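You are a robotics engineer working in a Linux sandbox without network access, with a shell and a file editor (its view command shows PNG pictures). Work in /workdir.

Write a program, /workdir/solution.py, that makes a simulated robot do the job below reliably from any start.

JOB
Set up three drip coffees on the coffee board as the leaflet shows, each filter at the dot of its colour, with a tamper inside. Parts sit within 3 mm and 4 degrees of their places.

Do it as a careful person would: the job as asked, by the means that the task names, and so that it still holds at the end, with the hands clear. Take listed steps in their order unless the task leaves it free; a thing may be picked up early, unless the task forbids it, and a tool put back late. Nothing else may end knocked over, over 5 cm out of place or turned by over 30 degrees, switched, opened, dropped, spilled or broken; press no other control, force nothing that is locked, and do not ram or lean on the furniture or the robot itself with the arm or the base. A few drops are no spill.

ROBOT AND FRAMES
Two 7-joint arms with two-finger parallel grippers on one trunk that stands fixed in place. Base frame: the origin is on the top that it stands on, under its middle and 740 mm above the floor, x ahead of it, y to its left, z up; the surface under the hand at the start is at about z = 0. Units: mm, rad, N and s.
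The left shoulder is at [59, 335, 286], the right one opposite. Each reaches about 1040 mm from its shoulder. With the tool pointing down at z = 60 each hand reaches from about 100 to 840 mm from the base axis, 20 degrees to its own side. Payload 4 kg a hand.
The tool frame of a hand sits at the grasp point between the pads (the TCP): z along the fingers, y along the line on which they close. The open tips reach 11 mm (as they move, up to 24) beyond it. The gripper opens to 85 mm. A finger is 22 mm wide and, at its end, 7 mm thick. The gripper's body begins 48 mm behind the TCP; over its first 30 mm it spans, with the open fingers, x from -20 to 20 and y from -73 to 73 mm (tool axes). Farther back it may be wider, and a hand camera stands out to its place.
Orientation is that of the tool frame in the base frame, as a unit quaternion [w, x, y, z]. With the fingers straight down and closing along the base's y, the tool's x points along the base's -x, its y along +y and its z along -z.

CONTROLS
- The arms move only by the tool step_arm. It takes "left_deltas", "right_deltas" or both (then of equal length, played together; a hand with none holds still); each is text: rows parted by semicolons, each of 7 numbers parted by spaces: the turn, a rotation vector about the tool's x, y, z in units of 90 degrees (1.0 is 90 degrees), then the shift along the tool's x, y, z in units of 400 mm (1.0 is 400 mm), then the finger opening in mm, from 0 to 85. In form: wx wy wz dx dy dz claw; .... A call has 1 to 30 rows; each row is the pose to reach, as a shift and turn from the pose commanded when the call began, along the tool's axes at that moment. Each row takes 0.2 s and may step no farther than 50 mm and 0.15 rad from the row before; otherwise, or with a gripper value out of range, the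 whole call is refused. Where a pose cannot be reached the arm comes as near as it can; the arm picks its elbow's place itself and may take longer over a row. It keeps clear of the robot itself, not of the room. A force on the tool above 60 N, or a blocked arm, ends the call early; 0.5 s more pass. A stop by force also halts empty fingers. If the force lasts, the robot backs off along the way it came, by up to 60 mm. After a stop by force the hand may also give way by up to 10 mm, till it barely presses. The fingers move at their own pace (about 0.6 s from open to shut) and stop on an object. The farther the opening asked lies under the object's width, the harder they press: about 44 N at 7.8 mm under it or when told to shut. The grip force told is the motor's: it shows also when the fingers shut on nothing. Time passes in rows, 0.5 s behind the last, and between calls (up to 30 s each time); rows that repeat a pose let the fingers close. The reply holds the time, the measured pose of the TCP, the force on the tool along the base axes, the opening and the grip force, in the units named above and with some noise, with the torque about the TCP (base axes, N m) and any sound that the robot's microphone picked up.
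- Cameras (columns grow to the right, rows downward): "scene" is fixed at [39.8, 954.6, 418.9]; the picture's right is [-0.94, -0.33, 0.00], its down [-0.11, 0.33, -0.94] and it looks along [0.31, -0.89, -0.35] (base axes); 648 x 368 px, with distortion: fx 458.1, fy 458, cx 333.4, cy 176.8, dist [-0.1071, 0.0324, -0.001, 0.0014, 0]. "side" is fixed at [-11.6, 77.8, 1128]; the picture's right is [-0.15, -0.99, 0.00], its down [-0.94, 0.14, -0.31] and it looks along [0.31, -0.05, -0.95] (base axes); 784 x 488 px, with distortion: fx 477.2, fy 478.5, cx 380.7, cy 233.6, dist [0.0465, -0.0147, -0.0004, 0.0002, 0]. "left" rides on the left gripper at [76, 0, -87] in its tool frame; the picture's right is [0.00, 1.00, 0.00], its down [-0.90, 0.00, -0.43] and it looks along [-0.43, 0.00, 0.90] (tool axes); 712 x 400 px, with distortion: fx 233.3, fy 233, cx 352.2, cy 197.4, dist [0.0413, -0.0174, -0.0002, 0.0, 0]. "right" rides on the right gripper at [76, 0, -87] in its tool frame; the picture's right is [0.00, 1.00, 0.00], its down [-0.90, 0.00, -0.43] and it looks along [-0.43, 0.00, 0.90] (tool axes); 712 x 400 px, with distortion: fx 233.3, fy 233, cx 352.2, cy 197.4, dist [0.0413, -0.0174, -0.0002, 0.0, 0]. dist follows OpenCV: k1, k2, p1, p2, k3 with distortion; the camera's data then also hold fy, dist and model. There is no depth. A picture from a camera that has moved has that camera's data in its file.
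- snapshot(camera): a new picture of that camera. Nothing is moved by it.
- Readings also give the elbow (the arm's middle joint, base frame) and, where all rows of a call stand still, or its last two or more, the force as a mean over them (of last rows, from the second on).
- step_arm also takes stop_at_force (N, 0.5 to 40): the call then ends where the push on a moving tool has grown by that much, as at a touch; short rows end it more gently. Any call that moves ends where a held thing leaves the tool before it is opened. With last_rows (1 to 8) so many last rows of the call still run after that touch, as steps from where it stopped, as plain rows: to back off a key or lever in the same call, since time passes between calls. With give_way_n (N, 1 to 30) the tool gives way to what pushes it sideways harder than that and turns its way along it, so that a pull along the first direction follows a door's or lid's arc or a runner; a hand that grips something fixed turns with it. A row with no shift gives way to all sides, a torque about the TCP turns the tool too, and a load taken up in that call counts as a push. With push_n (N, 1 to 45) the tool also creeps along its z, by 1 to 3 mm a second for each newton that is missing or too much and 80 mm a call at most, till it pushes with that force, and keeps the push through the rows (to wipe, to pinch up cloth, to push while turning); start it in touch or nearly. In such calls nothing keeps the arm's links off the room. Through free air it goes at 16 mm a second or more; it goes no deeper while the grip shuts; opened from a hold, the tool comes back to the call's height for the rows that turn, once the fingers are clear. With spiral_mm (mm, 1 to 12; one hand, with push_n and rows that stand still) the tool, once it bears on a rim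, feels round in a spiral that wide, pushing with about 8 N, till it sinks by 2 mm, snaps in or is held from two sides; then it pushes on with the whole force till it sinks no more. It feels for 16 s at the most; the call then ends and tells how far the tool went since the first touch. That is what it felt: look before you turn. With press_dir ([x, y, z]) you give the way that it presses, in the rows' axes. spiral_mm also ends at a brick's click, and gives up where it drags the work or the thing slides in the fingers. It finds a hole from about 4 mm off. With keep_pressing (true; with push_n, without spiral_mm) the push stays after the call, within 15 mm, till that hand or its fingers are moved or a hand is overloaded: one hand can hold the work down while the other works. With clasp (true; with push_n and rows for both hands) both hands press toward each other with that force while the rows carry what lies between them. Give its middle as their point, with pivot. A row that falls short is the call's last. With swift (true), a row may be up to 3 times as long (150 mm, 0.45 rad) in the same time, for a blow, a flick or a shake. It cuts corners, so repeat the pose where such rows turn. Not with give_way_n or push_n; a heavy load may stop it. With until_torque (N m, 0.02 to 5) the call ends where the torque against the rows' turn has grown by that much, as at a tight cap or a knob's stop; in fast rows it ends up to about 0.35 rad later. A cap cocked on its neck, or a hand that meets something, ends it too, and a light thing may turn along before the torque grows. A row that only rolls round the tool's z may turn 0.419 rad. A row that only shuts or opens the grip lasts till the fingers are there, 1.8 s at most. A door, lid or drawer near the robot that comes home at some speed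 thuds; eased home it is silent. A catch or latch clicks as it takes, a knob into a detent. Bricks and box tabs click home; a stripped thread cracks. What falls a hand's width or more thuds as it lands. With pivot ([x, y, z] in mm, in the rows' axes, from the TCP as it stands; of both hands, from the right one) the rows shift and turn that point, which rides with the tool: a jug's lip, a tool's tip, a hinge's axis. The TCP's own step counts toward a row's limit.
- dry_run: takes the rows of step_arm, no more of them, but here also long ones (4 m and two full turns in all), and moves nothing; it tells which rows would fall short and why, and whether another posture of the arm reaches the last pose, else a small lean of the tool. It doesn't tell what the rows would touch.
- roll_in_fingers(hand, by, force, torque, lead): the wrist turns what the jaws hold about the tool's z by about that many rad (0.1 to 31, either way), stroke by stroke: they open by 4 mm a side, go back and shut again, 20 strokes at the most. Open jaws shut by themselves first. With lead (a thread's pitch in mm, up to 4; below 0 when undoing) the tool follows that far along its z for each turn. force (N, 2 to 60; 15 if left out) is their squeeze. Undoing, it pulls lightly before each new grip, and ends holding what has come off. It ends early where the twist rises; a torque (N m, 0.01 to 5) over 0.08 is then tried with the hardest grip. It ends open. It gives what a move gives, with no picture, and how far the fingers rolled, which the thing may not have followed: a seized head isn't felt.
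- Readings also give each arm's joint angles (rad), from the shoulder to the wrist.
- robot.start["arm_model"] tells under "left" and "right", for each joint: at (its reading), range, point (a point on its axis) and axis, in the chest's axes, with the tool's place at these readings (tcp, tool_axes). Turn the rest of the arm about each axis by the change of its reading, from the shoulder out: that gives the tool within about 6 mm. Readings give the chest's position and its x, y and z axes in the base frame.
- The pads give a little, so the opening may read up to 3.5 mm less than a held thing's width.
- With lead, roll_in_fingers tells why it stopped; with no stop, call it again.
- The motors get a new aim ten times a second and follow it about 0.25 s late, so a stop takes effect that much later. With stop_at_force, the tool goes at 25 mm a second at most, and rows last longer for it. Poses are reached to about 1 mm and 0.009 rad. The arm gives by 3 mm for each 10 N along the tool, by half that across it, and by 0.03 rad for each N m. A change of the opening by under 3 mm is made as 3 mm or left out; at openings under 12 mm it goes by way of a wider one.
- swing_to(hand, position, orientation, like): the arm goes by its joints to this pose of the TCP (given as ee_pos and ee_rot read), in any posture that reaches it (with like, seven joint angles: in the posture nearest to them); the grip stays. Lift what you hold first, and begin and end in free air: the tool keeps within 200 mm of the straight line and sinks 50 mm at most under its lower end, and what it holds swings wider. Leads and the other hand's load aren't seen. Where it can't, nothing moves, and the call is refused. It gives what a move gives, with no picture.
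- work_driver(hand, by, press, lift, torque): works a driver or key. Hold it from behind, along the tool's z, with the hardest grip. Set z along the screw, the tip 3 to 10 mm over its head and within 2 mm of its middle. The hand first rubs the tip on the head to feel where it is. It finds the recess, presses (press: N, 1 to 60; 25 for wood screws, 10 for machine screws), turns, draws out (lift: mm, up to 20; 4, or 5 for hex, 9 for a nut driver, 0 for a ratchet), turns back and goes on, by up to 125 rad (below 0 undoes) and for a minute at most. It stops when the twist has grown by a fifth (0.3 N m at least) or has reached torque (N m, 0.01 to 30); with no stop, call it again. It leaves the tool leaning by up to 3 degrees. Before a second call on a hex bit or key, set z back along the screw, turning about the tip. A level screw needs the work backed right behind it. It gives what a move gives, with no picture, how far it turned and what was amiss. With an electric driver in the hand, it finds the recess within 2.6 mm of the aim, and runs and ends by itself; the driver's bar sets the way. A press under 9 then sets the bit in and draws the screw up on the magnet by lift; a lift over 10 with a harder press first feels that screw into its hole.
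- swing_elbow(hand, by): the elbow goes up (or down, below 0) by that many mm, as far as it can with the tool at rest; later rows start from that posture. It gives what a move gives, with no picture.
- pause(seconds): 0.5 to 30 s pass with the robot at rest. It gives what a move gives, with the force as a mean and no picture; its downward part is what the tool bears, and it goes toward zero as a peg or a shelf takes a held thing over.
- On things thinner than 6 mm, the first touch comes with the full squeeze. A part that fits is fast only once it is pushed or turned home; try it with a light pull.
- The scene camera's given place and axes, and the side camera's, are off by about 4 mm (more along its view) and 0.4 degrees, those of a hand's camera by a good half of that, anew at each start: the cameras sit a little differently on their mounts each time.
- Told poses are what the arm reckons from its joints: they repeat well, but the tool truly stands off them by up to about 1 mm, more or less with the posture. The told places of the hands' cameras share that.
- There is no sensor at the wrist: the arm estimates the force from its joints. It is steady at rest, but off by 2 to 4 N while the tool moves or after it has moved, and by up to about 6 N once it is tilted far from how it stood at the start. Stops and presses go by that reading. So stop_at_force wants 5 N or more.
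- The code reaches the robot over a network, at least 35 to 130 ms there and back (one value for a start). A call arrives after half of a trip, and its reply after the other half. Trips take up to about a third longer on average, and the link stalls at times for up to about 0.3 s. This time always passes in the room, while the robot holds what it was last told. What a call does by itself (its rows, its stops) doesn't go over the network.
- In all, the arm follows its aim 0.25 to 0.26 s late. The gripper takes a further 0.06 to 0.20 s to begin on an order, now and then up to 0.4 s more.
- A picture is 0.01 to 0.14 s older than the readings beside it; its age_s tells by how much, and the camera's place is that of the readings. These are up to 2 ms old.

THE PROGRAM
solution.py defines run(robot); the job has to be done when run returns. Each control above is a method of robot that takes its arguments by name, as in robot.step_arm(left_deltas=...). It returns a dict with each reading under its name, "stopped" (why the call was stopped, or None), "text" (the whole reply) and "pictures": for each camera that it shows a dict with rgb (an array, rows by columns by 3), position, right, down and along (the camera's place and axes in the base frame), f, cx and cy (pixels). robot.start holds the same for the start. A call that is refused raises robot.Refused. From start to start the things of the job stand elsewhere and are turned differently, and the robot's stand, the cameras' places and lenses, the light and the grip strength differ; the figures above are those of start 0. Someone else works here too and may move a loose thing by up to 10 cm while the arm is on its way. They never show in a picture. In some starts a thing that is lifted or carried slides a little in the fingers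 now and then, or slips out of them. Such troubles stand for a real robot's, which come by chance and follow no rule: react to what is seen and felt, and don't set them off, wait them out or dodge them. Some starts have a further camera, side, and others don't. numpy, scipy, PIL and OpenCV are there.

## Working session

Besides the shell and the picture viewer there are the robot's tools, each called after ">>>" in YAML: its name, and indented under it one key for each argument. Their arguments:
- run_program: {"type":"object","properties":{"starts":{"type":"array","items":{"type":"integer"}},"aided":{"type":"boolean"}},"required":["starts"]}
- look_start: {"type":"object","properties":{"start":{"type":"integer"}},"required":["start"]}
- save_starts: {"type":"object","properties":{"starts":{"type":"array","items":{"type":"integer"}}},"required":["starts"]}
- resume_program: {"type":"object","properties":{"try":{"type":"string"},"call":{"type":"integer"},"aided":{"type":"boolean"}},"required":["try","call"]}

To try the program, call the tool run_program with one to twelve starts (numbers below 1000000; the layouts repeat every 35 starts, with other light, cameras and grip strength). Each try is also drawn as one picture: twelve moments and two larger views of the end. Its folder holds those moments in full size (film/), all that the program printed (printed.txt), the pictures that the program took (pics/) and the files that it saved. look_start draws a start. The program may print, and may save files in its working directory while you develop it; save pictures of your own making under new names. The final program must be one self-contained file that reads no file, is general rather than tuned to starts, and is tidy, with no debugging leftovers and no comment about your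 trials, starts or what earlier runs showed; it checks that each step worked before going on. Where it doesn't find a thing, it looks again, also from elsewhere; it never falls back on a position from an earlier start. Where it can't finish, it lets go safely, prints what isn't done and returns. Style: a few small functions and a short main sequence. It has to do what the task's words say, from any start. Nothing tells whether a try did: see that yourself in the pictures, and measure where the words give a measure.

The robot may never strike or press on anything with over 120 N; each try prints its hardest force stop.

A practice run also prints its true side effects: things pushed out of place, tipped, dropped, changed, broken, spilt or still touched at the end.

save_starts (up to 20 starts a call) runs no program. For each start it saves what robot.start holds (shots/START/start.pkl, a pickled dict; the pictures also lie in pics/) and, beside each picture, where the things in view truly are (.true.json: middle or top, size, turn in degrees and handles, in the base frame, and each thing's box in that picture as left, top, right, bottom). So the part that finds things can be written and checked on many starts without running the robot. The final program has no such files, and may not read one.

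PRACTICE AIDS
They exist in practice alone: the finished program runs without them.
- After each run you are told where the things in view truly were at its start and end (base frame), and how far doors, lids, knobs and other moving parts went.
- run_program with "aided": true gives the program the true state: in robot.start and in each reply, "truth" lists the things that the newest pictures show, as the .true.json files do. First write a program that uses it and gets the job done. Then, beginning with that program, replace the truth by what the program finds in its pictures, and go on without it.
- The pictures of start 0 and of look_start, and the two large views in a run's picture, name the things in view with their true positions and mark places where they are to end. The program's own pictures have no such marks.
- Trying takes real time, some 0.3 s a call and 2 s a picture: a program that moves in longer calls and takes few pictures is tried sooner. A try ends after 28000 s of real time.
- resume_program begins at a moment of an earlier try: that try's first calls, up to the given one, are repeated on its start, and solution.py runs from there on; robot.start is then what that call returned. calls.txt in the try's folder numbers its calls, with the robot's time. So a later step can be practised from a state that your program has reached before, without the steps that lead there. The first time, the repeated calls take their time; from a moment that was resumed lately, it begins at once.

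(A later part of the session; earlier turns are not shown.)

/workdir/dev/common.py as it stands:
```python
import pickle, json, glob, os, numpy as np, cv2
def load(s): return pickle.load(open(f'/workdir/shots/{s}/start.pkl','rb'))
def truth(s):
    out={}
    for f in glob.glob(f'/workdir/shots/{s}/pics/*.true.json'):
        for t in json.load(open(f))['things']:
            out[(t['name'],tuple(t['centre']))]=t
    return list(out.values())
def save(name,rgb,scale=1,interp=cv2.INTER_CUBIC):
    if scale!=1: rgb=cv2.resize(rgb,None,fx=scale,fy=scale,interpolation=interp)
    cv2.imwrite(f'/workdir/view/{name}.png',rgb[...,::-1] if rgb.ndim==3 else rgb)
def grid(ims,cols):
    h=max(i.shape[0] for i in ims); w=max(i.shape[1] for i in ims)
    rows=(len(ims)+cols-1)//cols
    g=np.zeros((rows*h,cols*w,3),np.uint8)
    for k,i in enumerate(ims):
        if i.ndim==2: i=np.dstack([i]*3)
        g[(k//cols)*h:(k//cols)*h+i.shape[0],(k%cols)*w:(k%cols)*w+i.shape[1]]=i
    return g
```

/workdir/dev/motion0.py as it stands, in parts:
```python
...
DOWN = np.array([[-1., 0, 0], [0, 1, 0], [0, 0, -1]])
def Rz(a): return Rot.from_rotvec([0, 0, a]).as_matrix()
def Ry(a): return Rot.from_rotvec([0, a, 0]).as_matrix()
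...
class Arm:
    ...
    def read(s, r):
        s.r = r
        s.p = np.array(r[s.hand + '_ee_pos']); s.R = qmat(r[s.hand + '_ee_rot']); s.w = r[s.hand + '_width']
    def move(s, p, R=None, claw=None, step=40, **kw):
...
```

View /workdir/view/a.png

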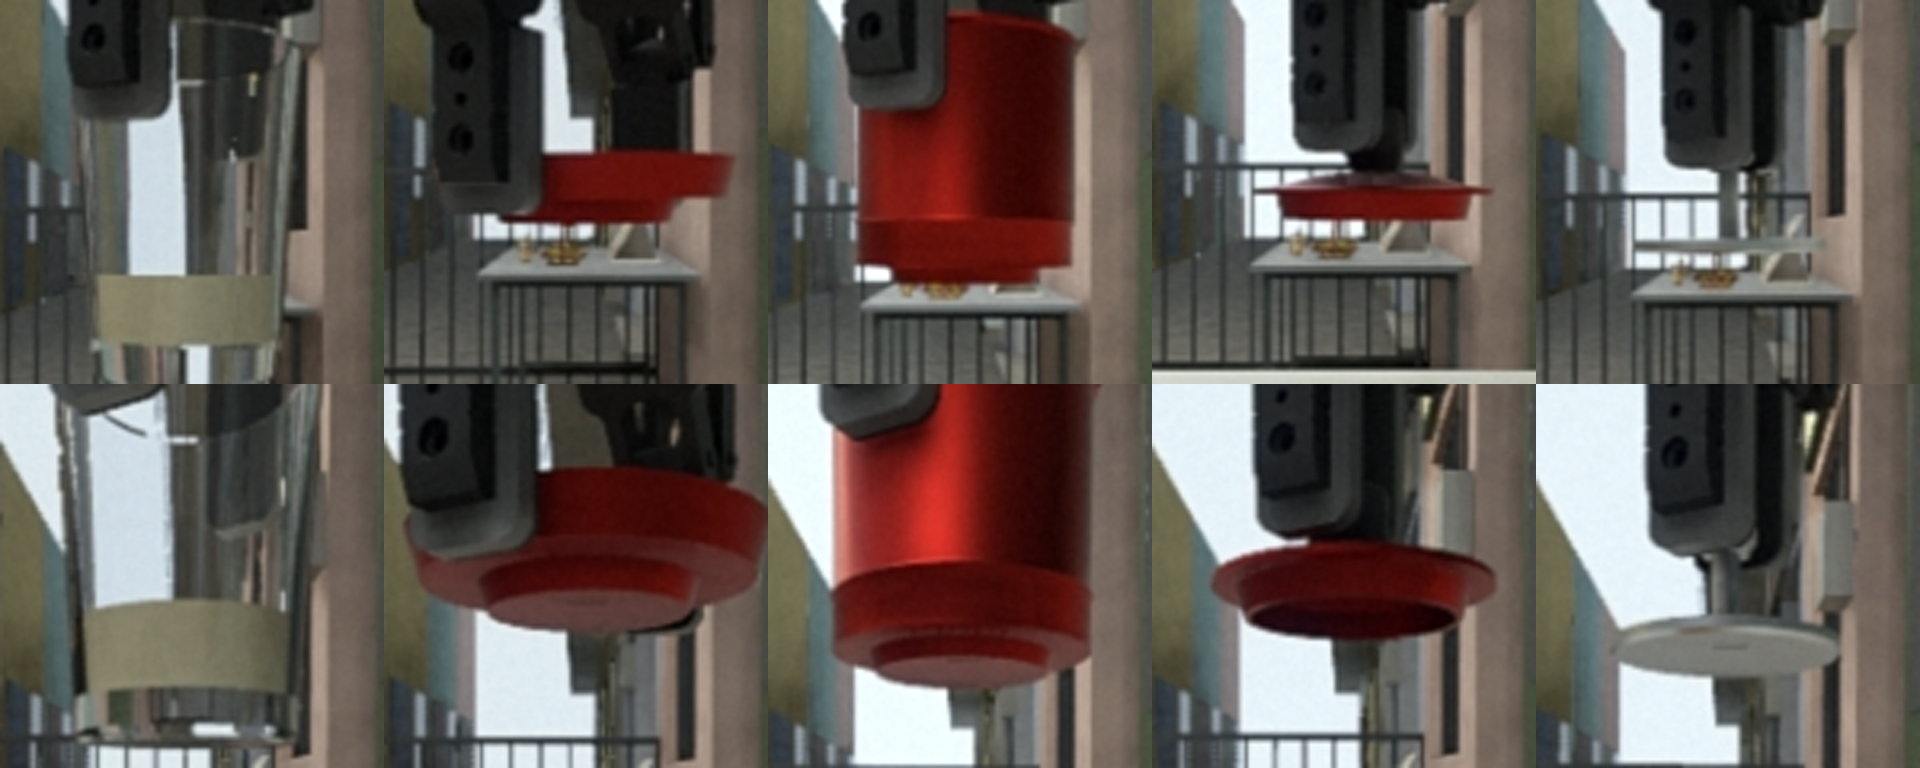

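```bash
cd /workdir/dev; cat >> common.py <<'EOF'
from scipy.spatial.transform import Rotation as Rot
def qmat(q): return Rot.from_quat([q[1], q[2], q[3], q[0]]).as_matrix()
def readpic(path):
    p=json.load(open(path[:-4]+'.json')); p={k:(np.array(v) if isinstance(v,list) else v) for k,v in p.items()}
    p['rgb']=cv2.imread(path)[...,::-1].copy(); return p
def proj(p,X):
    R=np.array([p['right'],p['down'],p['along']]); c=(X-p['position'])@R.T
    x,y=c[...,0]/c[...,2],c[...,1]/c[...,2]; k1,k2,p1,p2,k3=p['dist']; r2=x*x+y*y; g=1+k1*r2+k2*r2*r2+k3*r2**3
    return np.stack([p['f']*(x*g+2*p1*x*y+p2*(r2+2*x*x))+p['cx'],p['fy']*(y*g+p1*(r2+2*y*y)+2*p2*x*y)+p['cy']],-1)
def rect(p,x0,x1,y0,y1,z,s):
    X,Y=np.meshgrid(np.arange(x1,x0,-s),np.arange(y1,y0,-s),indexing='ij')
    uv=proj(p,np.dstack([X,Y,np.full(X.shape,z)])).astype(np.float32)
    return cv2.remap(p['rgb'],uv[...,0],uv[...,1],cv2.INTER_CUBIC)
EOF
python3 -c "
from common import *
np.set_printoptions(precision=3,suppress=True,linewidth=200)
ims=[]
for s in range(10):
    d=load(s); o=[]
    for h in ('left','right'):
        p=d['pictures'][h]; R=qmat(d[h+'_ee_rot'])
        o+=[R.T@(p['position']-d[h+'_ee_pos']),R.T@p['along'],(R.T@p['right'])[0]]
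        ims.append(cv2.resize(p['rgb'][220:300,225:285],None,fx=3,fy=3,interpolation=cv2.INTER_NEAREST))
    print(s,*o, p['f'],p['cx'],p['cy'],p['dist'])
save('a',grid(ims,10))
p=readpic('/workdir/runs/004_start0/pics/040_right.png'); q=readpic('/workdir/runs/004_start0/pics/019_left.png')
save('b',np.vstack([rect(p,268,408,-80,280,24,.25),rect(q,268,408,-80,280,24,.25)]))
"
```

```text
0 [ 76.225  -0.323 -87.852] [-0.431  0.001  0.902] -0.0002996032011903965 [ 74.926   0.326 -87.251] [-0.431  0.001  0.902] 0.0004009991980016041 233.3 352.2 197.4 [ 0.041 -0.017 -0.     0.     0.   ]
1 [ 75.5  -0.3 -87.8] [-0.431 -0.001  0.903] 0.0012 [ 76.    0.8 -87.3] [-0.43  -0.     0.903] 0.0013 233.3 352.2 197.4 [ 0.041 -0.017 -0.     0.     0.   ]
2 [ 75.6  -0.4 -87.6] [-0.431  0.     0.902] 0.0004 [ 75.826   0.1   -87.052] [-0.43   0.001  0.903] -0.0006015987984012014 233.3 352.2 197.4 [ 0.041 -0.017 -0.     0.     0.   ]
3 [ 75.8   0.6 -88. ] [-0.431 -0.     0.902] -0.0007 [ 75.526  -0.5   -87.251] [-0.431  0.     0.903] -0.0005011989988010011 233.3 352.2 197.4 [ 0.041 -0.017 -0.     0.     0.   ]
4 [ 76.225  -0.2   -87.753] [-0.428  0.     0.904] -0.0003005993994006005 [ 74.726   0.574 -87.149] [-0.428 -0.001  0.904] -0.0006997986004027994 233.3 352.2 197.4 [ 0.041 -0.017 -0.     0.     0.   ]
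5 [ 75.025  -0.175 -87.95 ] [-0.429  0.001  0.903] 0.00120056679659922 [ 76.077  -0.119 -87.448] [-0.43   0.001  0.903] 0.0008993202074777186 233.3 352.2 197.4 [ 0.041 -0.017 -0.     0.     0.   ]
6 [ 75.   -0.2 -87.7] [-0.43   0.001  0.903] 0.0013 [ 76.2    -0.048 -87.1  ] [-0.431  0.001  0.902] -0.00040000119999879995 233.3 352.2 197.4 [ 0.041 -0.017 -0.     0.     0.   ]
7 [ 75.5  -0.3 -87.4] [-0.431 -0.001  0.902] -0.0009 [ 76.2   0.3 -87. ] [-0.43  -0.     0.903] -0.0006 233.3 352.2 197.4 [ 0.041 -0.017 -0.     0.     0.   ]
8 [ 75.7   0.6 -87.7] [-0.431  0.     0.902] -0.0001 [ 76.1  -0.9 -87.5] [-0.431 -0.001  0.902] -0.0014 233.3 352.2 197.4 [ 0.041 -0.017 -0.     0.     0.   ]
9 [ 75.2  -0.5 -87.7] [-0.43  -0.     0.903] 0.0003 [ 76.225   0.353 -87.153] [-0.43   0.001  0.903] 9.919560160879668e-05 233.3 352.2 197.4 [ 0.041 -0.017 -0.     0.     0.   ]
```

View /workdir/view/a.png

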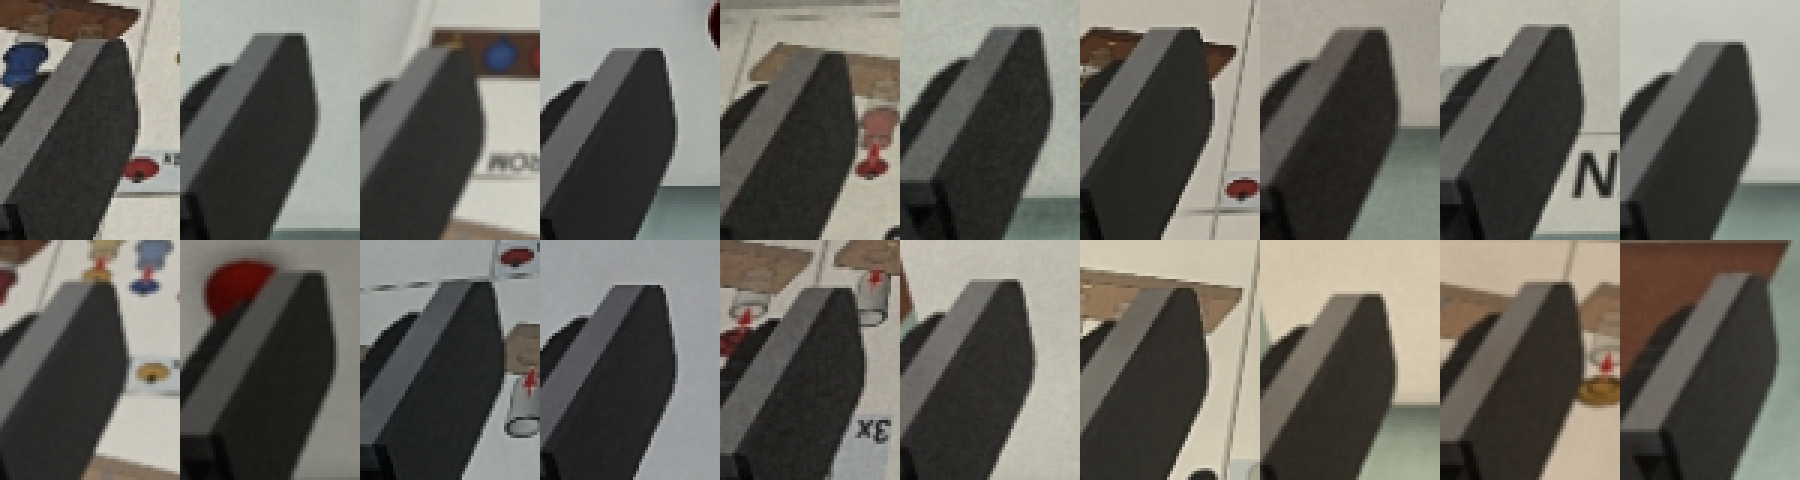

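View /workdir/view/b.png

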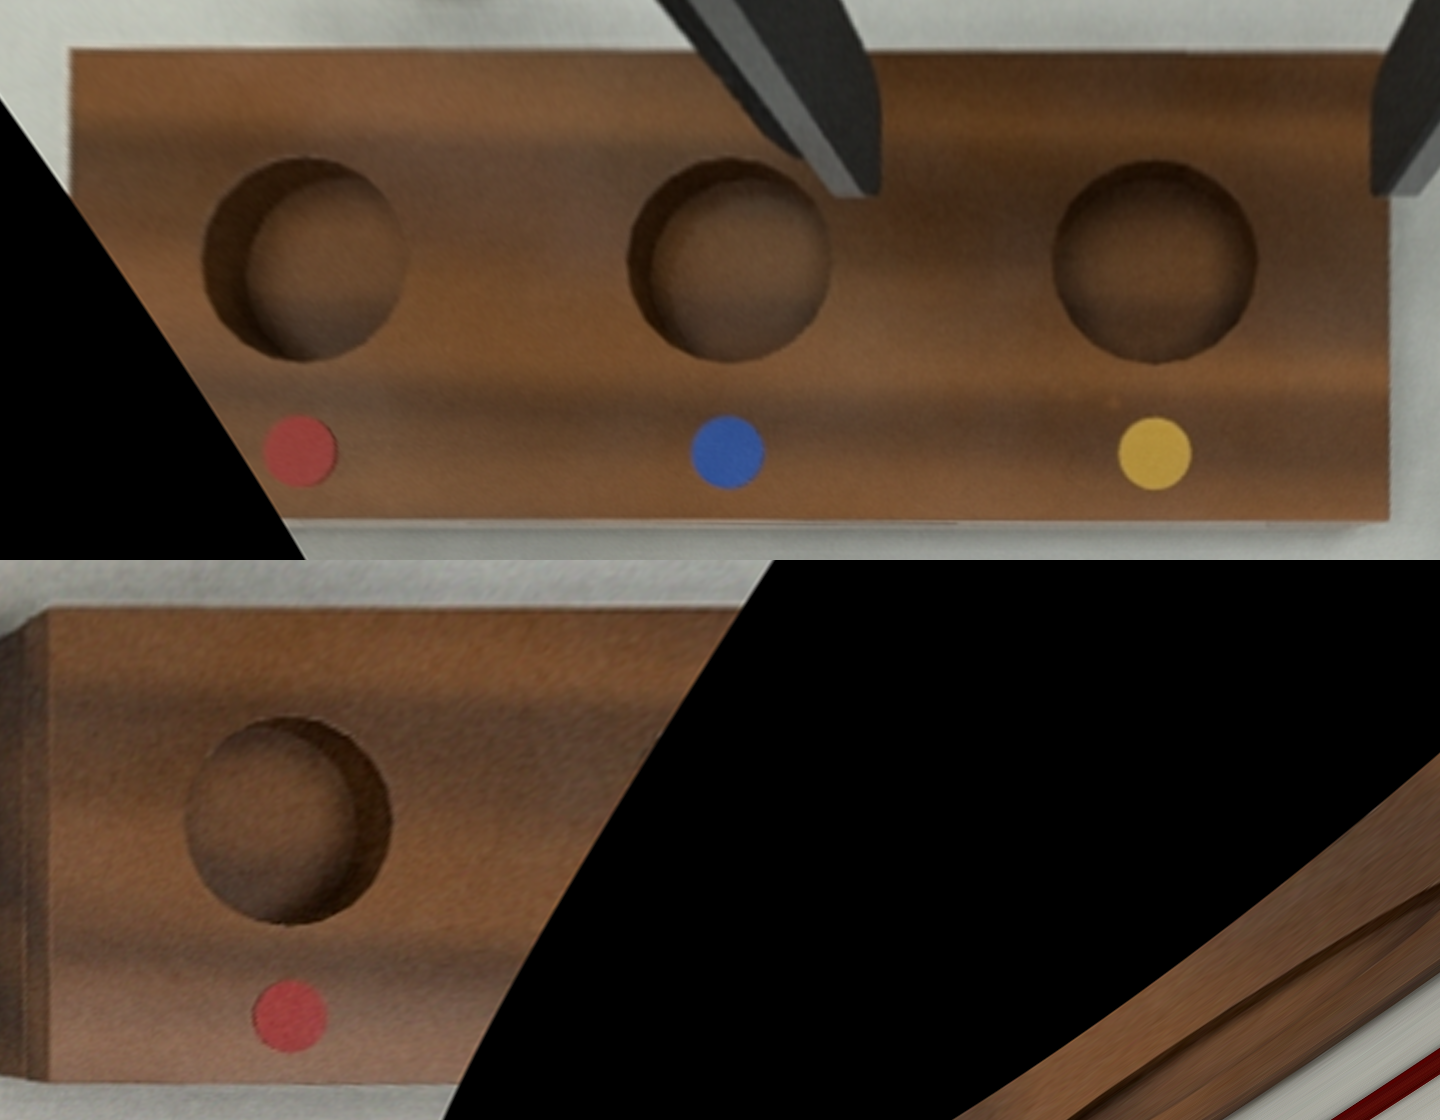

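```bash
cd /workdir; cat dev/motion0.py > solution.py; cat >> solution.py <<'EOF'

def fk(m, q):
    T = np.eye(4); pts = []; axs = []
    for p, a, q0, qi in zip(m['point'], m['axis'], m['at'], q):
        p = np.array(p); a = np.array(a)
        pts.append(T[:3, :3] @ p + T[:3, 3]); axs.append(T[:3, :3] @ a)
        S = np.eye(4); S[:3, :3] = Rot.from_rotvec(a * (qi - q0)).as_matrix(); S[:3, 3] = p - S[:3, :3] @ p
        T = T @ S
    c = np.array([0, 0, 285.8])
    return T[:3, :3] @ m['tcp'] + T[:3, 3] + c, T[:3, :3] @ np.array(m['tool_axes']).T, np.array(pts) + c, np.array(axs)

def ik(m, p, R, q):
    q = np.array(q, float); free = [0, 1, 3, 4, 5, 6]
    for _ in range(100):
        t, A, pts, axs = fk(m, q)
        e = np.r_[(p - t) / 300, Rot.from_matrix(R @ A.T).as_rotvec()]
        J = np.vstack([np.cross(axs, t - pts).T / 300, axs.T])[:, free]
        d = np.linalg.solve(J.T @ J + 1e-3 * np.eye(6), J.T @ e)
        q[free] += d / max(1, np.abs(d).max() / 0.3)
    return q, np.linalg.norm(e)

def run(robot):
    np.set_printoptions(precision=3, suppress=True, linewidth=200)
    arms = dict(left=Arm(robot, 'left'), right=Arm(robot, 'right'))
    def polar(h, r, phi, z, psi, tilt=0):
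        s = 1 if h == 'left' else -1
        phi, psi = np.radians(phi), np.radians(psi)
        return np.array([60 + r * np.cos(phi), s * (330 + r * np.sin(phi)), z]), Rz(s * (phi + psi)) @ Ry(np.radians(tilt)) @ DOWN
    def swing(h, r, phi, z, psi, tilt=0):
        m = robot.start['arm_model'][h]; p, R = polar(h, r, phi, z, psi, tilt)
        q, e = ik(m, p, R, [-np.radians(phi), 0.3, 0, 1.8, 0, 1.0, np.pi - np.radians(psi)])
        x, y, z_, w = Rot.from_matrix(R).as_quat()
        try:
            r_ = robot.swing_to(hand=h, position=[float(v) for v in p], orientation=[float(w), float(x), float(y), float(z_)], like=[float(v) for v in q])
        except robot.Refused as ex:
            print('refused', (r, phi, z, psi, tilt), q, ex); return
        a = arms[h]; a.read(r_)
        t, A, pts, _ = fk(m, r_[h + '_joint angles'])
        print(h, (r, phi, z, psi, tilt), 'q', q, round(e, 3), 'got', np.array(r_[h + '_joint angles']), 'err', a.p - p, 'fk', t - a.p, 't', r_['t'], r_['stopped'])
    def step(h, r, phi, z, psi, tilt=0):
        p, R = polar(h, r, phi, z, psi, tilt)
        r_ = arms[h].move(p, R); print('    q', r_[h + '_joint angles'], [l for l in r_['text'].split('\n') if 'short' in l or 'allow' in l])
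    swing('right', 380, 60, 320, 20)
    for r, phi in [(470, -30), (470, 0), (470, 30), (260, 70), (260, 20), (260, -25), (260, -70)]:
        swing('left', r, phi, 320, 20); robot.snapshot(camera='left')
    swing('left', 380, -75, 250, 90); robot.snapshot(camera='left')
    swing('left', 380, -60, 200, 180); robot.snapshot(camera='left')
    swing('left', 400, -60, 200, 250); robot.snapshot(camera='left')
    swing('left', 300, 0, 200, 20, 30)
    swing('left', 115, 0, 150, 20, 30)
    step('left', 115, 0, 130, 20, 30)
    step('left', 115, 30, 110, 20, 30)
    step('left', 115, 60, 60, 20, 30)
    step('left', 115, 60, 20, 20, 30)
    step('left', 115, 60, 150, 20, 30)
    for phi, r in [(30, 200), (0, 280), (-20, 350), (-40, 420)]: step('left', r, phi, 200, 20, 30)
    swing('left', 400, -30, 200, 20)
    for phi in (0, 30, 60, 30, 0, -30, -60, -30): step('left', 400, phi, 200, 20)
    swing('left', 380, 60, 320, 20)
    for r, phi in [(470, -30), (470, 0), (470, 30), (260, 70), (260, 20), (260, -25), (260, -70)]:
        swing('right', r, phi, 320, 20); robot.snapshot(camera='right')
    swing('right', 380, -75, 250, 90); robot.snapshot(camera='right')
EOF
```

```text
(no output)
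```

>>> run_program:
  starts: [1]

```text
start 1: the program ran to its end; ended at 115 s after 58 calls; force stops 0; side effects: none; picture: runs/006_start1/film.png
truly, at the start (base frame, mm): small coffee glass middle [460.0, 402.0, 41.0], turned -88.0 degrees; red drip plate middle [391.0, 524.0, 8.0], turned 124.0 degrees; red filter cup middle [593.0, -249.0, 30.0], turned -4.0 degrees; coffee tamper middle [249.0, -270.0, 18.0], turned 153.0 degrees; red filter lid middle [156.0, 87.0, 14.0], turned -75.0 degrees; small coffee glass middle [132.0, 220.0, 41.0], turned -55.0 degrees; blue drip plate middle [475.0, 290.0, 8.0], turned 46.0 degrees; blue filter cup middle [455.0, 51.0, 30.0], turned -50.0 degrees; coffee tamper middle [408.0, -100.0, 18.0], turned -21.0 degrees; blue filter lid middle [533.0, -72.0, 14.0], turned -173.0 degrees; small coffee glass middle [509.0, 510.0, 41.0], turned -136.0 degrees; gold drip plate middle [231.0, 551.0, 8.0], turned -177.0 degrees; gold filter cup middle [299.0, -358.0, 30.0], turned -152.0 degrees; coffee tamper middle [445.0, -215.0, 18.0], turned 0.0 degrees; gold filter lid middle [304.0, -135.0, 14.0], turned 73.0 degrees; coffee board middle [338.0, 200.0, 12.0], turned -90.0 degrees
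truly, at the end (base frame, mm): small coffee glass middle [460.0, 402.0, 41.0], turned -88.0 degrees; red drip plate middle [391.0, 524.0, 8.0], turned 124.0 degrees; red filter cup middle [593.0, -249.0, 30.0], turned -4.0 degrees; coffee tamper middle [249.0, -270.0, 18.0], turned 153.0 degrees; red filter lid middle [156.0, 87.0, 14.0], turned -75.0 degrees; small coffee glass middle [132.0, 220.0, 41.0], turned -55.0 degrees; blue drip plate middle [475.0, 290.0, 8.0], turned 46.0 degrees; blue filter cup middle [455.0, 51.0, 30.0], turned -50.0 degrees; coffee tamper middle [408.0, -100.0, 18.0], turned -21.0 degrees; blue filter lid middle [533.0, -72.0, 14.0], turned -173.0 degrees; small coffee glass middle [509.0, 510.0, 41.0], turned -136.0 degrees; gold drip plate middle [231.0, 551.0, 8.0], turned -177.0 degrees; gold filter cup middle [299.0, -358.0, 30.0], turned -152.0 degrees; coffee tamper middle [445.0, -215.0, 18.0], turned 0.0 degrees; gold filter lid middle [304.0, -135.0, 14.0], turned 73.0 degrees; coffee board middle [338.0, 200.0, 12.0], turned -90.0 degrees
7, 1.8] None [] t 81.5
    q [0.391, 0.344, -0.175, 1.817, 0.075, 0.988, 2.717] ["left joints allow a turn about the tool's z of: [1.396, -6.283]"]
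left move [260.  -16.4 200. ] -> [260.4 -16.1 201.7] err [0.4 0.3 1.7] rot err [ 0.001 -0.003 -0.   ] w 85.1 F [-2.8, 0.6, 2.3] None [] t 84.0
    q [0.763, 0.36, -0.372, 1.812, 0.152, 0.995, 2.644] ["left joints allow a turn about the tool's z of: [1.396, -6.283]"]
left move [406.4 130.  200. ] -> [407.1 130.4 198. ] err [ 0.7  0.4 -2. ] rot err [0.002 0.002 0.002] w 85.1 F [-1.9, -1.4, 0.9] None [] t 85.9
    q [0.368, 0.349, -0.197, 1.819, 0.079, 0.983, 2.721] ["left joints allow a turn about the tool's z of: [1.396, -6.283]"]
left (380, 60, 320, 20, 0) q [-1.05   0.176  0.     1.621 -0.     1.344  2.796] 0.0 got [-1.031  0.176  0.021  1.62  -0.002  1.346  2.798] err [0.8  0.21 0.1 ] fk [-0.48  -0.17   0.323] t 90.4 None
right (470, -30, 320, 20, 0) q [0.521 0.387 0.    1.33  0.    1.424 2.795] 0.0 got [0.532 0.391 0.012 1.326 0.    1.428 2.793] err [ 0.068  0.2   -0.7  ] fk [0.276 0.22  0.197] t 95.1 None
right (470, 0, 320, 20, 0) q [-0.003  0.387  0.     1.33   0.     1.424  2.795] 0.0 got [-0.023  0.387 -0.028  1.33   0.007  1.426  2.787] err [-0.6 -0.1  0.4] fk [-0.272  0.273 -0.034] t 97.4 None
right (470, 30, 320, 20, 0) q [-0.526  0.387  0.     1.33   0.     1.424  2.795] 0.0 got [-0.517  0.384  0.017  1.333 -0.007  1.419  2.805] err [ 0.168 -0.3    0.   ] fk [ 0.06  -0.573  0.597] t 99.7 None
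right (260, 70, 320, 20, 0) q [-1.227 -0.108  0.     1.919  0.     1.331  2.798] 0.0 got [-1.161 -0.11   0.056  1.92   0.009  1.332  2.784] err [-0.325 -0.08   0.2  ] fk [ 0.005  0.178 -0.106] t 102.2 None
right (260, 20, 320, 20, 0) q [-0.354 -0.108  0.     1.919  0.     1.331  2.798] 0.0 got [-0.415 -0.106 -0.061  1.918 -0.002  1.332  2.796] err [-0.12   0.625 -0.3  ] fk [-0.237  0.338 -0.202] t 105.1 None
right (260, -25, 320, 20, 0) q [ 0.431 -0.108  0.     1.919  0.     1.331  2.798] 0.0 got [ 0.37  -0.105 -0.056  1.916 -0.007  1.332  2.806] err [ 0.06   0.719 -0.4  ] fk [-0.232  0.156  0.263] t 108.0 None
right (260, -70, 320, 20, 0) q [ 1.217 -0.108  0.     1.919  0.     1.331  2.798] 0.0 got [ 1.215 -0.112 -0.003  1.923  0.     1.325  2.793] err [-0.325  0.48  -0.3  ] fk [ 0.012 -0.319 -0.032] t 111.0 None
right (380, -75, 250, 90, 0) q [1.306 0.232 0.    1.786 0.    1.124 1.574] 0.0 got [ 1.281  0.234 -0.03   1.784  0.005  1.126  1.569] err [-0.351 -0.052 -0.4  ] fk [-0.245  0.066  0.213] t 115.3 None
```

```bash
cd /workdir/runs; d=$(ls -d *_start1 | tail -1); echo $d; cut -c1-260 $d/printed.txt; ls $d/pics | grep png | tr '\n' ' '
```

```text
006_start1
right (380, 60, 320, 20, 0) q [-1.051  0.176  0.     1.621  0.     1.344  2.796] 0.0 got [-1.072  0.175 -0.023  1.623  0.     1.342  2.794] err [-0.3   0.59 -0.3 ] fk [ 0.518 -0.253  0.227] t 3.2 None
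left (470, -30, 320, 20, 0) q [ 0.521  0.388  0.     1.33  -0.     1.424  2.795] 0.0 got [ 0.527  0.389  0.01   1.325 -0.003  1.429  2.8  ] err [ 0.268 -0.2    0.4  ] fk [0.307 0.416 0.424] t 7.2 None
left (470, 0, 320, 20, 0) q [-0.003  0.388  0.     1.33  -0.     1.424  2.795] 0.0 got [-0.023  0.391 -0.024  1.323  0.003  1.429  2.789] err [0.4 0.4 0.4] fk [ 0.39  -0.011  0.304] t 9.5 None
left (470, 30, 320, 20, 0) q [-0.526  0.388  0.     1.33  -0.     1.424  2.795] 0.0 got [-0.515  0.389  0.019  1.326 -0.007  1.429  2.8  ] err [-0.032  0.4    0.   ] fk [-0.146  0.191  0.486] t 11.7 None
left (260, 70, 320, 20, 0) q [-1.227 -0.108  0.     1.919 -0.     1.331  2.797] 0.0 got [-1.189 -0.11   0.038  1.92   0.     1.332  2.794] err [-0.225 -0.02   0.4  ] fk [-0.147 -0.367 -0.254] t 14.3 None
left (260, 20, 320, 20, 0) q [-0.354 -0.108  0.     1.919 -0.     1.331  2.797] 0.0 got [-0.394 -0.106 -0.035  1.916 -0.005  1.332  2.808] err [-0.32  -0.025  0.   ] fk [ 0.723 -0.074  0.228] t 17.2 None
left (260, -25, 320, 20, 0) q [ 0.431 -0.108  0.     1.919 -0.     1.331  2.797] 0.0 got [ 0.393 -0.112 -0.033  1.92  -0.003  1.326  2.805] err [ 0.26  -0.019 -0.1  ] fk [0.374 0.253 0.674] t 20.1 None
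left (260, -70, 320, 20, 0) q [ 1.217 -0.108  0.     1.919 -0.     1.331  2.797] 0.0 got [ 1.232 -0.108  0.009  1.92   0.005  1.33   2.789] err [ 0.075 -0.38  -0.2  ] fk [-0.158  0.506 -0.195] t 23.0 None
left (380, -75, 250, 90, 0) q [ 1.306  0.232  0.     1.786 -0.     1.124  1.574] 0.0 got [ 1.299  0.234 -0.016  1.784  0.009  1.127  1.562] err [-0.551 -0.248  0.   ] fk [-0.456  0.32  -0.195] t 27.4 None
left (380, -60, 200, 180, 0) q [ 1.044  0.294  0.     1.883 -0.     0.965  0.004] 0.0 got [ 1.035  0.297 -0.01   1.878  0.002  0.972  0.003] err [-0.   -0.61  0.3 ] fk [-0.099  0.632 -0.107] t 32.8 None
left (400, -60, 200, 250, 0) q [ 1.044  0.335  0.     1.822 -0.     0.985 -1.218] 0.0 got [ 1.059  0.333  0.019  1.822 -0.007  0.986 -1.211] err [-0.2   0.21  0.2 ] fk [ 0.103 -0.425  0.405] t 37.2 None
left (300, 0, 200, 20, 30) q [-0.121  0.489  0.     1.728 -0.114  1.438  2.959] 0.0 got [-0.155  0.487 -0.051  1.731 -0.098  1.431  2.936] err [-0.3 -0.3 -0.1] fk [-0.1   -0.129  0.177] t 50.0 None
left (115, 0, 150, 20, 30) q [-0.205  0.267  0.     2.36  -0.084  1.035  3.06 ] 0.0 got [-0.237  0.265 -0.037  2.361 -0.075  1.031  3.047] err [ 0.2  0.3 -0.3] fk [-0.048  0.271  0.162] t 52.4 None
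left move [175. 330. 130.] -> [174.  329.9 130.9] err [-1.  -0.1  0.9] rot err [ 0.001  0.007 -0.001] w 85.1 F [-0.1, -0.1, 3.3] None [] t 53.2
    q [-0.237, 0.332, -0.038, 2.384, -0.079, 0.955, 3.053] ["left joints allow a turn about the tool's z of: [2.094, -6.283]"]
left move [159.6 387.5 110. ] -> [159.8 386.9 109.7] err [ 0.2 -0.6 -0.3] rot err [ 0.003  0.002 -0.001] w 85.1 F [-1.7, -1.3, 1.6] None [] t 54.6
    q [-0.75, 0.396, -0.026, 2.409, -0.087, 0.859, 3.067] ["left joints allow a turn about the tool's z of: [2.094, -6.283]"]
left move [117.5 429.6  60. ] -> [118.1 430.3  60.3] err [0.6 0.7 0.3] rot err [ 0.002 -0.007  0.002] w 85.1 F [-1.5, 2.8, 1.5] None [] t 55.9
    q [-1.293, 0.567, -0.056, 2.449, -0.08, 0.637, 3.061] ["left joints allow a turn about the tool's z of: [2.094, -6.283]"]
left move [117.5 429.6  20. ] -> [117.1 429.7  19.2] err [-0.4  0.1 -0.8] rot err [-0.003  0.005  0.001] w 85.1 F [-1.8, -0.6, 0.3] None [] t 56.9
    q [-1.356, 0.735, -0.141, 2.45, 0.028, 0.485, 2.944] ["left joints allow a turn about the tool's z of: [1.92, -6.283]"]
left move [117.5 429.6 150. ] -> [118.3 428.8 151.2] err [ 0.8 -0.8  1.2] rot err [-0.001 -0.008 -0.004] w 85.1 F [-1.6, 0.0, 0.8] None [] t 58.3
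    q [-1.669, 0.302, -0.513, 2.349, 0.026, 1.028, 2.862] ["left joints allow a turn about the tool's z of: [2.094, -6.283]"]
left move [233.2 430.  200. ] -> [233.7 430.4 199.8] err [ 0.5  0.4 -0.2] rot err [-0.003  0.002  0.004] w 85.1 F [-1.0, -1.5, -0.8] None [] t 59.7
    q [-1.229, 0.4, -0.721, 2.023, 0.073, 1.311, 2.719] ["left joints allow a turn about the tool's z of: [1.92, -6.283]"]
left move [340. 330. 200.] -> [338.9 331.2 200.3] err [-1.1  1.2  0.3] rot err [ 0.003 -0.003 -0.002] w 85.1 F [-0.6, -0.8, 0.7] None [] t 61.8
    q [-0.688, 0.6, -0.841, 1.78, 0.188, 1.417, 2.553] ["left joints allow a turn about the tool's z of: [1.571, -6.283]"]
left move [388.9 210.3 200. ] -> [388.4 209.9 201.1] err [-0.5 -0.4  1.1] rot err [ 0.004 -0.004 -0.001] w 85.1 F [-1.5, 0.5, 0.4] None [] t 63.9
    q [-0.26, 0.759, -0.881, 1.531, 0.274, 1.548, 2.471] ["left joints allow a turn about the tool's z of: [1.222, -6.283]"]
left move [381.7  60.  200. ] -> [381.   59.  199.8] err [-0.7 -1.  -0.2] rot err [-0.004  0.007  0.002] w 85.1 F [-1.6, 0.4, 0.0] None [] t 65.3
    q [0.195, 0.916, -0.901, 1.236, 0.361, 1.712, 2.445] ["left joints allow a turn about the tool's z of: [1.047, -6.283]"]
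left (400, -30, 200, 20, 0) q [ 0.52   0.334  0.     1.822 -0.     0.985  2.796] 0.0 got [ 0.504  0.335 -0.019  1.824  0.005  0.983  2.794] err [-0.31 -0.2  -0.6 ] fk [-0.007  0.588  0.04 ] t 69.1 None
left move [460. 330. 200.] -> [459.4 330.7 200.8] err [-0.6  0.7  0.8] rot err [ 0.004  0.003 -0.001] w 85.1 F [-1.4, -1.9, 2.8] None [] t 70.9
    q [0.134, 0.333, 0.188, 1.826, -0.079, 0.993, 2.876] ["left joints allow a turn about the tool's z of: [0.349, -6.283]"]
left move [406.4 530.  200. ] -> [405.9 529.3 201. ] err [-0.5 -0.7  1. ] rot err [-0.    -0.004 -0.005] w 85.1 F [-0.6, -0.3, 1.5] None [] t 73.4
    q [-0.222, 0.337, 0.4, 1.838, -0.154, 0.993, 2.948] ["left joints allow a turn about the tool's z of: [0.175, -6.283]"]
left move [260.  676.4 200. ] -> [260.4 676.7 200.4] err [0.4 0.3 0.4] rot err [ 0.003 -0.003 -0.   ] w 85.1 F [-0.9, -1.7, 2.3] None [] t 75.2
    q [-0.693, 0.347, 0.473, 1.838, -0.187, 0.997, 2.99] ["left joints allow a turn about the tool's z of: [0.175, -6.283]"]
left move [406.4 530.  200. ] -> [405.7 530.4 200.1] err [-0.7  0.4  0.1] rot err [-0.004  0.    -0.001] w 85.1 F [-0.5, 0.2, 1.6] None [] t 77.7
    q [-0.344, 0.333, 0.239, 1.827, -0.089, 0.991, 2.887] ["left joints allow a turn about the tool's z of: [0.175, -6.283]"]
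left move [460. 330. 200.] -> [458.8 329.8 200.5] err [-1.2 -0.2  0.5] rot err [0.002 0.    0.003] w 85.1 F [-1.5, 0.4, 0.3] None [] t 79.6
    q [0.017, 0.33, 0.03, 1.829, -0.014, 0.983, 2.813] ["left joints allow a turn about the tool's z of: [1.396, -6.283]"]
left move [406.4 130.  200. ] -> [406.8 130.  199.9] err [ 0.4 -0.  -0.1] rot err [-0.004  0.    -0.002] w 85.1 F [0.1, -1.7, 1.8] None [] t 81.5
    q [0.391, 0.344, -0.175, 1.817, 0.075, 0.988, 2.717] ["left joints allow a turn about the tool's z of: [1.396, -6.283]"]
left move [260.  -16.4 200. ] -> [260.4 -16.1 201.7] err [0.4 0.3 1.7] rot err [ 0.001 -0.003 -0.   ] w 85.1 F [-2.8, 0.6, 2.3] None [] t 84.0
    q [0.763, 0.36, -0.372, 1.812, 0.152, 0.995, 2.644] ["left joints allow a turn about the tool's z of: [1.396, -6.283]"]
left move [406.4 130.  200. ] -> [407.1 130.4 198. ] err [ 0.7  0.4 -2. ] rot err [0.002 0.002 0.002] w 85.1 F [-1.9, -1.4, 0.9] None [] t 85.9
    q [0.368, 0.349, -0.197, 1.819, 0.079, 0.983, 2.721] ["left joints allow a turn about the tool's z of: [1.396, -6.283]"]
left (380, 60, 320, 20, 0) q [-1.05   0.176  0.     1.621 -0.     1.344  2.796] 0.0 got [-1.031  0.176  0.021  1.62  -0.002  1.346  2.798] err [0.8  0.21 0.1 ] fk [-0.48  -0.17   0.323] t 90.4 None
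right (470, -30, 320, 20, 0) q [0.521 0.387 0.    1.33  0.    1.424 2.795] 0.0 got [0.532 0.391 0.012 1.326 0.    1.428 2.793] err [ 0.068  0.2   -0.7  ] fk [0.276 0.22  0.197] t 95.1 None
right (470, 0, 320, 20, 0) q [-0.003  0.387  0.     1.33   0.     1.424  2.795] 0.0 got [-0.023  0.387 -0.028  1.33   0.007  1.426  2.787] err [-0.6 -0.1  0.4] fk [-0.272  0.273 -0.034] t 97.4 None
right (470, 30, 320, 20, 0) q [-0.526  0.387  0.     1.33   0.     1.424  2.795] 0.0 got [-0.517  0.384  0.017  1.333 -0.007  1.419  2.805] err [ 0.168 -0.3    0.   ] fk [ 0.06  -0.573  0.597] t 99.7 None
right (260, 70, 320, 20, 0) q [-1.227 -0.108  0.     1.919  0.     1.331  2.798] 0.0 got [-1.161 -0.11   0.056  1.92   0.009  1.332  2.784] err [-0.325 -0.08   0.2  ] fk [ 0.005  0.178 -0.106] t 102.2 None
right (260, 20, 320, 20, 0) q [-0.354 -0.108  0.     1.919  0.     1.331  2.798] 0.0 got [-0.415 -0.106 -0.061  1.918 -0.002  1.332  2.796] err [-0.12   0.625 -0.3  ] fk [-0.237  0.338 -0.202] t 105.1 None
right (260, -25, 320, 20, 0) q [ 0.431 -0.108  0.     1.919  0.     1.331  2.798] 0.0 got [ 0.37  -0.105 -0.056  1.916 -0.007  1.332  2.806] err [ 0.06   0.719 -0.4  ] fk [-0.232  0.156  0.263] t 108.0 None
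right (260, -70, 320, 20, 0) q [ 1.217 -0.108  0.     1.919  0.     1.331  2.798] 0.0 got [ 1.215 -0.112 -0.003  1.923  0.     1.325  2.793] err [-0.325  0.48  -0.3  ] fk [ 0.012 -0.319 -0.032] t 111.0 None
right (380, -75, 250, 90, 0) q [1.306 0.232 0.    1.786 0.    1.124 1.574] 0.0 got [ 1.281  0.234 -0.03   1.784  0.005  1.126  1.569] err [-0.351 -0.052 -0.4  ] fk [-0.245  0.066  0.213] t 115.3 None
000_left.png 000_right.png 000_scene.png 000_side.png 004_left.png 006_left.png 008_left.png 011_left.png 013_left.png 016_left.png 018_left.png 021_left.png 024_left.png 026_left.png 056_right.png 059_right.png 061_right.png 063_right.png 066_right.png 068_right.png 071_right.png 073_right.png 
```

```bash
cd /workdir/dev; python3 -c "
from common import *
rd=lambda n: cv2.imread(f'/workdir/runs/006_start1/pics/{n}.png')[...,::-1]
save('a',grid([rd(n) for n in ['004_left','008_left','013_left','018_left','021_left','024_left','026_left','071_right','073_right']],3),0.92)
"
```

```text
(no output)
```

View /workdir/view/a.png

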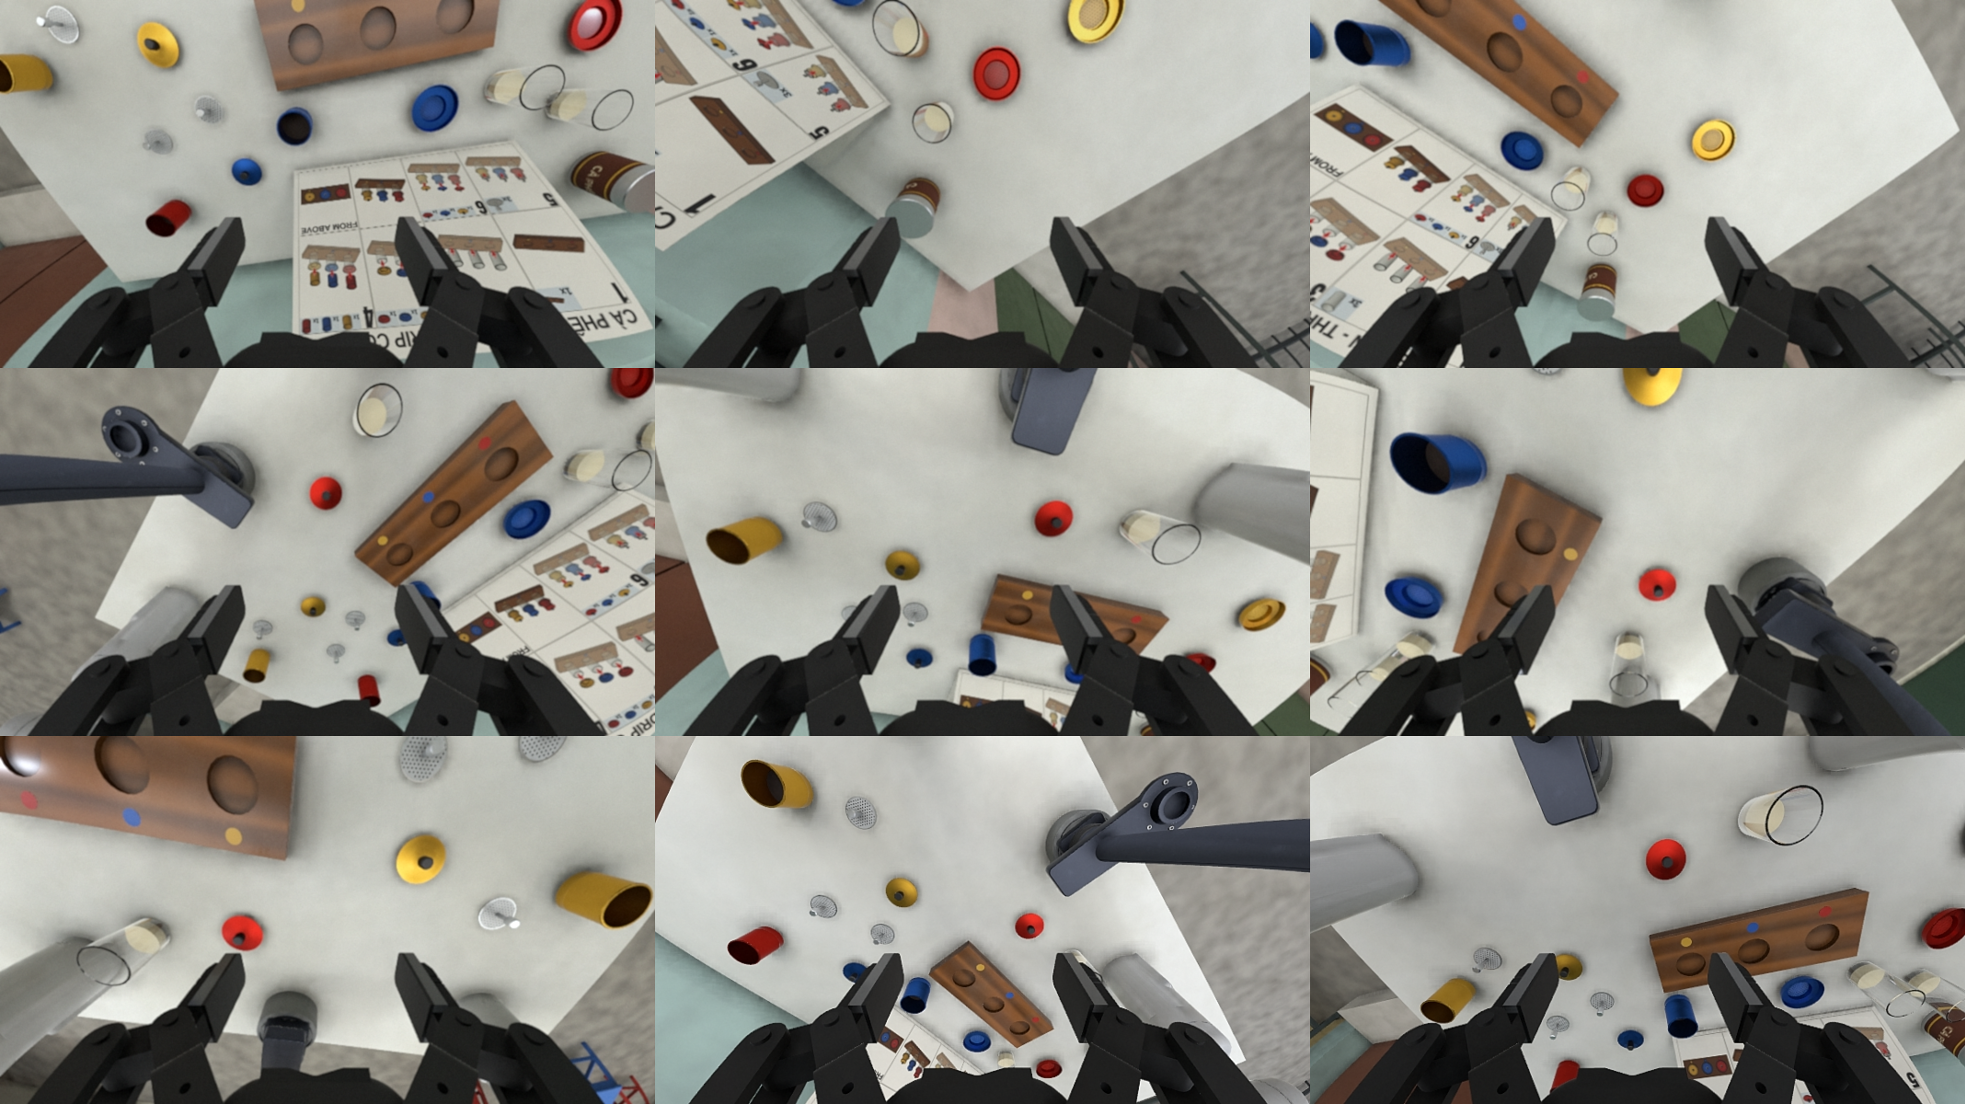

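```bash
cd /workdir/dev; cat >> common.py <<'EOF'
def ray(p,uv):
    K=np.array([[p['f'],0,p['cx']],[0,p['fy'],p['cy']],[0,0,1]])
    n=cv2.undistortPointsIter(np.array(uv,float).reshape(-1,1,2),K,np.array(p['dist'],float),None,None,(3,30,1e-9)).reshape(-1,2)
    d=np.c_[n,np.ones(len(n))]@np.array([p['right'],p['down'],p['along']]); return d/np.linalg.norm(d,axis=1,keepdims=True)
def tri(obs):
    A=np.zeros((3,3));b=np.zeros(3)
    for p,uv in obs:
        d=ray(p,uv)[0];M=np.eye(3)-np.outer(d,d);A+=M;b+=M@p['position']
    return np.linalg.solve(A,b)
EOF
python3 -c "
from common import *
np.set_printoptions(precision=1,suppress=True)
P=lambda n: readpic(f'/workdir/runs/006_start1/pics/{n}.png')
a,b,c,d=P('018_left'),P('071_right'),P('021_left'),P('073_right')
f=lambda u,v,c,r:((u-655*c)/.92,(v-368*r)/.92)
print(tri([(a,f(254,505,0,1)),(b,f(1066,897,1,2)),(c,f(1062,456,1,1)),(d,f(1599,812,2,2))]))
print(tri([(a,f(234,528,0,1)),(b,f(1048,870,1,2)),(c,f(1011,440,1,1)),(d,f(1547,826,2,2))]))
for p,uvs in((a,[f(195,478,0,1),f(100,478,0,1),f(5,478,0,1)]),(b,[f(1105,848,1,2),f(1200,848,1,2),f(1305,848,1,2)])):
    for uv in uvs:
        r=ray(p,uv)[0]; print('pole',p['position']-r*p['position'][1]/r[1])
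# leaflet corners (start 0)
P=lambda n: readpic(f'/workdir/runs/004_start0/pics/{n}.png')
a,b,c=P('005_left'),P('008_left'),P('010_left')
g=lambda u,v,c,r:(711-(u-997*c)/1.4,399-(v-560*r)/1.4)
print(tri([(a,g(363,436,0,0)),(b,g(1212,441,1,0)),(c,g(81,997,0,1))]), tri([(a,g(932,444,0,0)),(b,g(1790,452,1,0)),(c,g(646,1008,0,1))]))
print(tri([(a,g(364,33,0,0)),(b,g(1216,36,1,0)),(c,g(91,596,0,1))]), tri([(a,g(933,35,0,0)),(c,g(651,597,0,1))]))
ims=[]
for n in ['017','027','034','038']:
    p=readpic(f'/workdir/runs/005_start0/pics/{n}_right.png')
    X,Z=np.meshgrid(np.arange(-90,90,.4),np.arange(120,-40,-.4))
    uv=proj(p,np.dstack([380+X,np.full(X.shape,130.),250+Z])).astype(np.float32)
    im=cv2.remap(p['rgb'],uv[...,0],uv[...,1],cv2.INTER_CUBIC); im=(255*(im/255.)**.55).astype(np.uint8)
    im[::50,::3]=(255,0,0); im[::3,25::50]=(255,0,0); im[300]=(0,255,0)
    ims.append(im)
save('a',grid(ims,4))
"
```

```text
[ 73.4  23.9 107. ]
[ 71.5 -27.7 105.2]
pole [-7.  0. 99.]
pole [-29.    0.  211.2]
pole [-41.7   0.  265.2]
pole [-3.   0.  99.4]
pole [-26.5   0.  211.3]
pole [-41.    0.  269.5]
[564.2 344.8   4.4] [557.1 -76.4   4.3]
[714.9 341.9 265.9] [704.7 -76.3 265.2]
```

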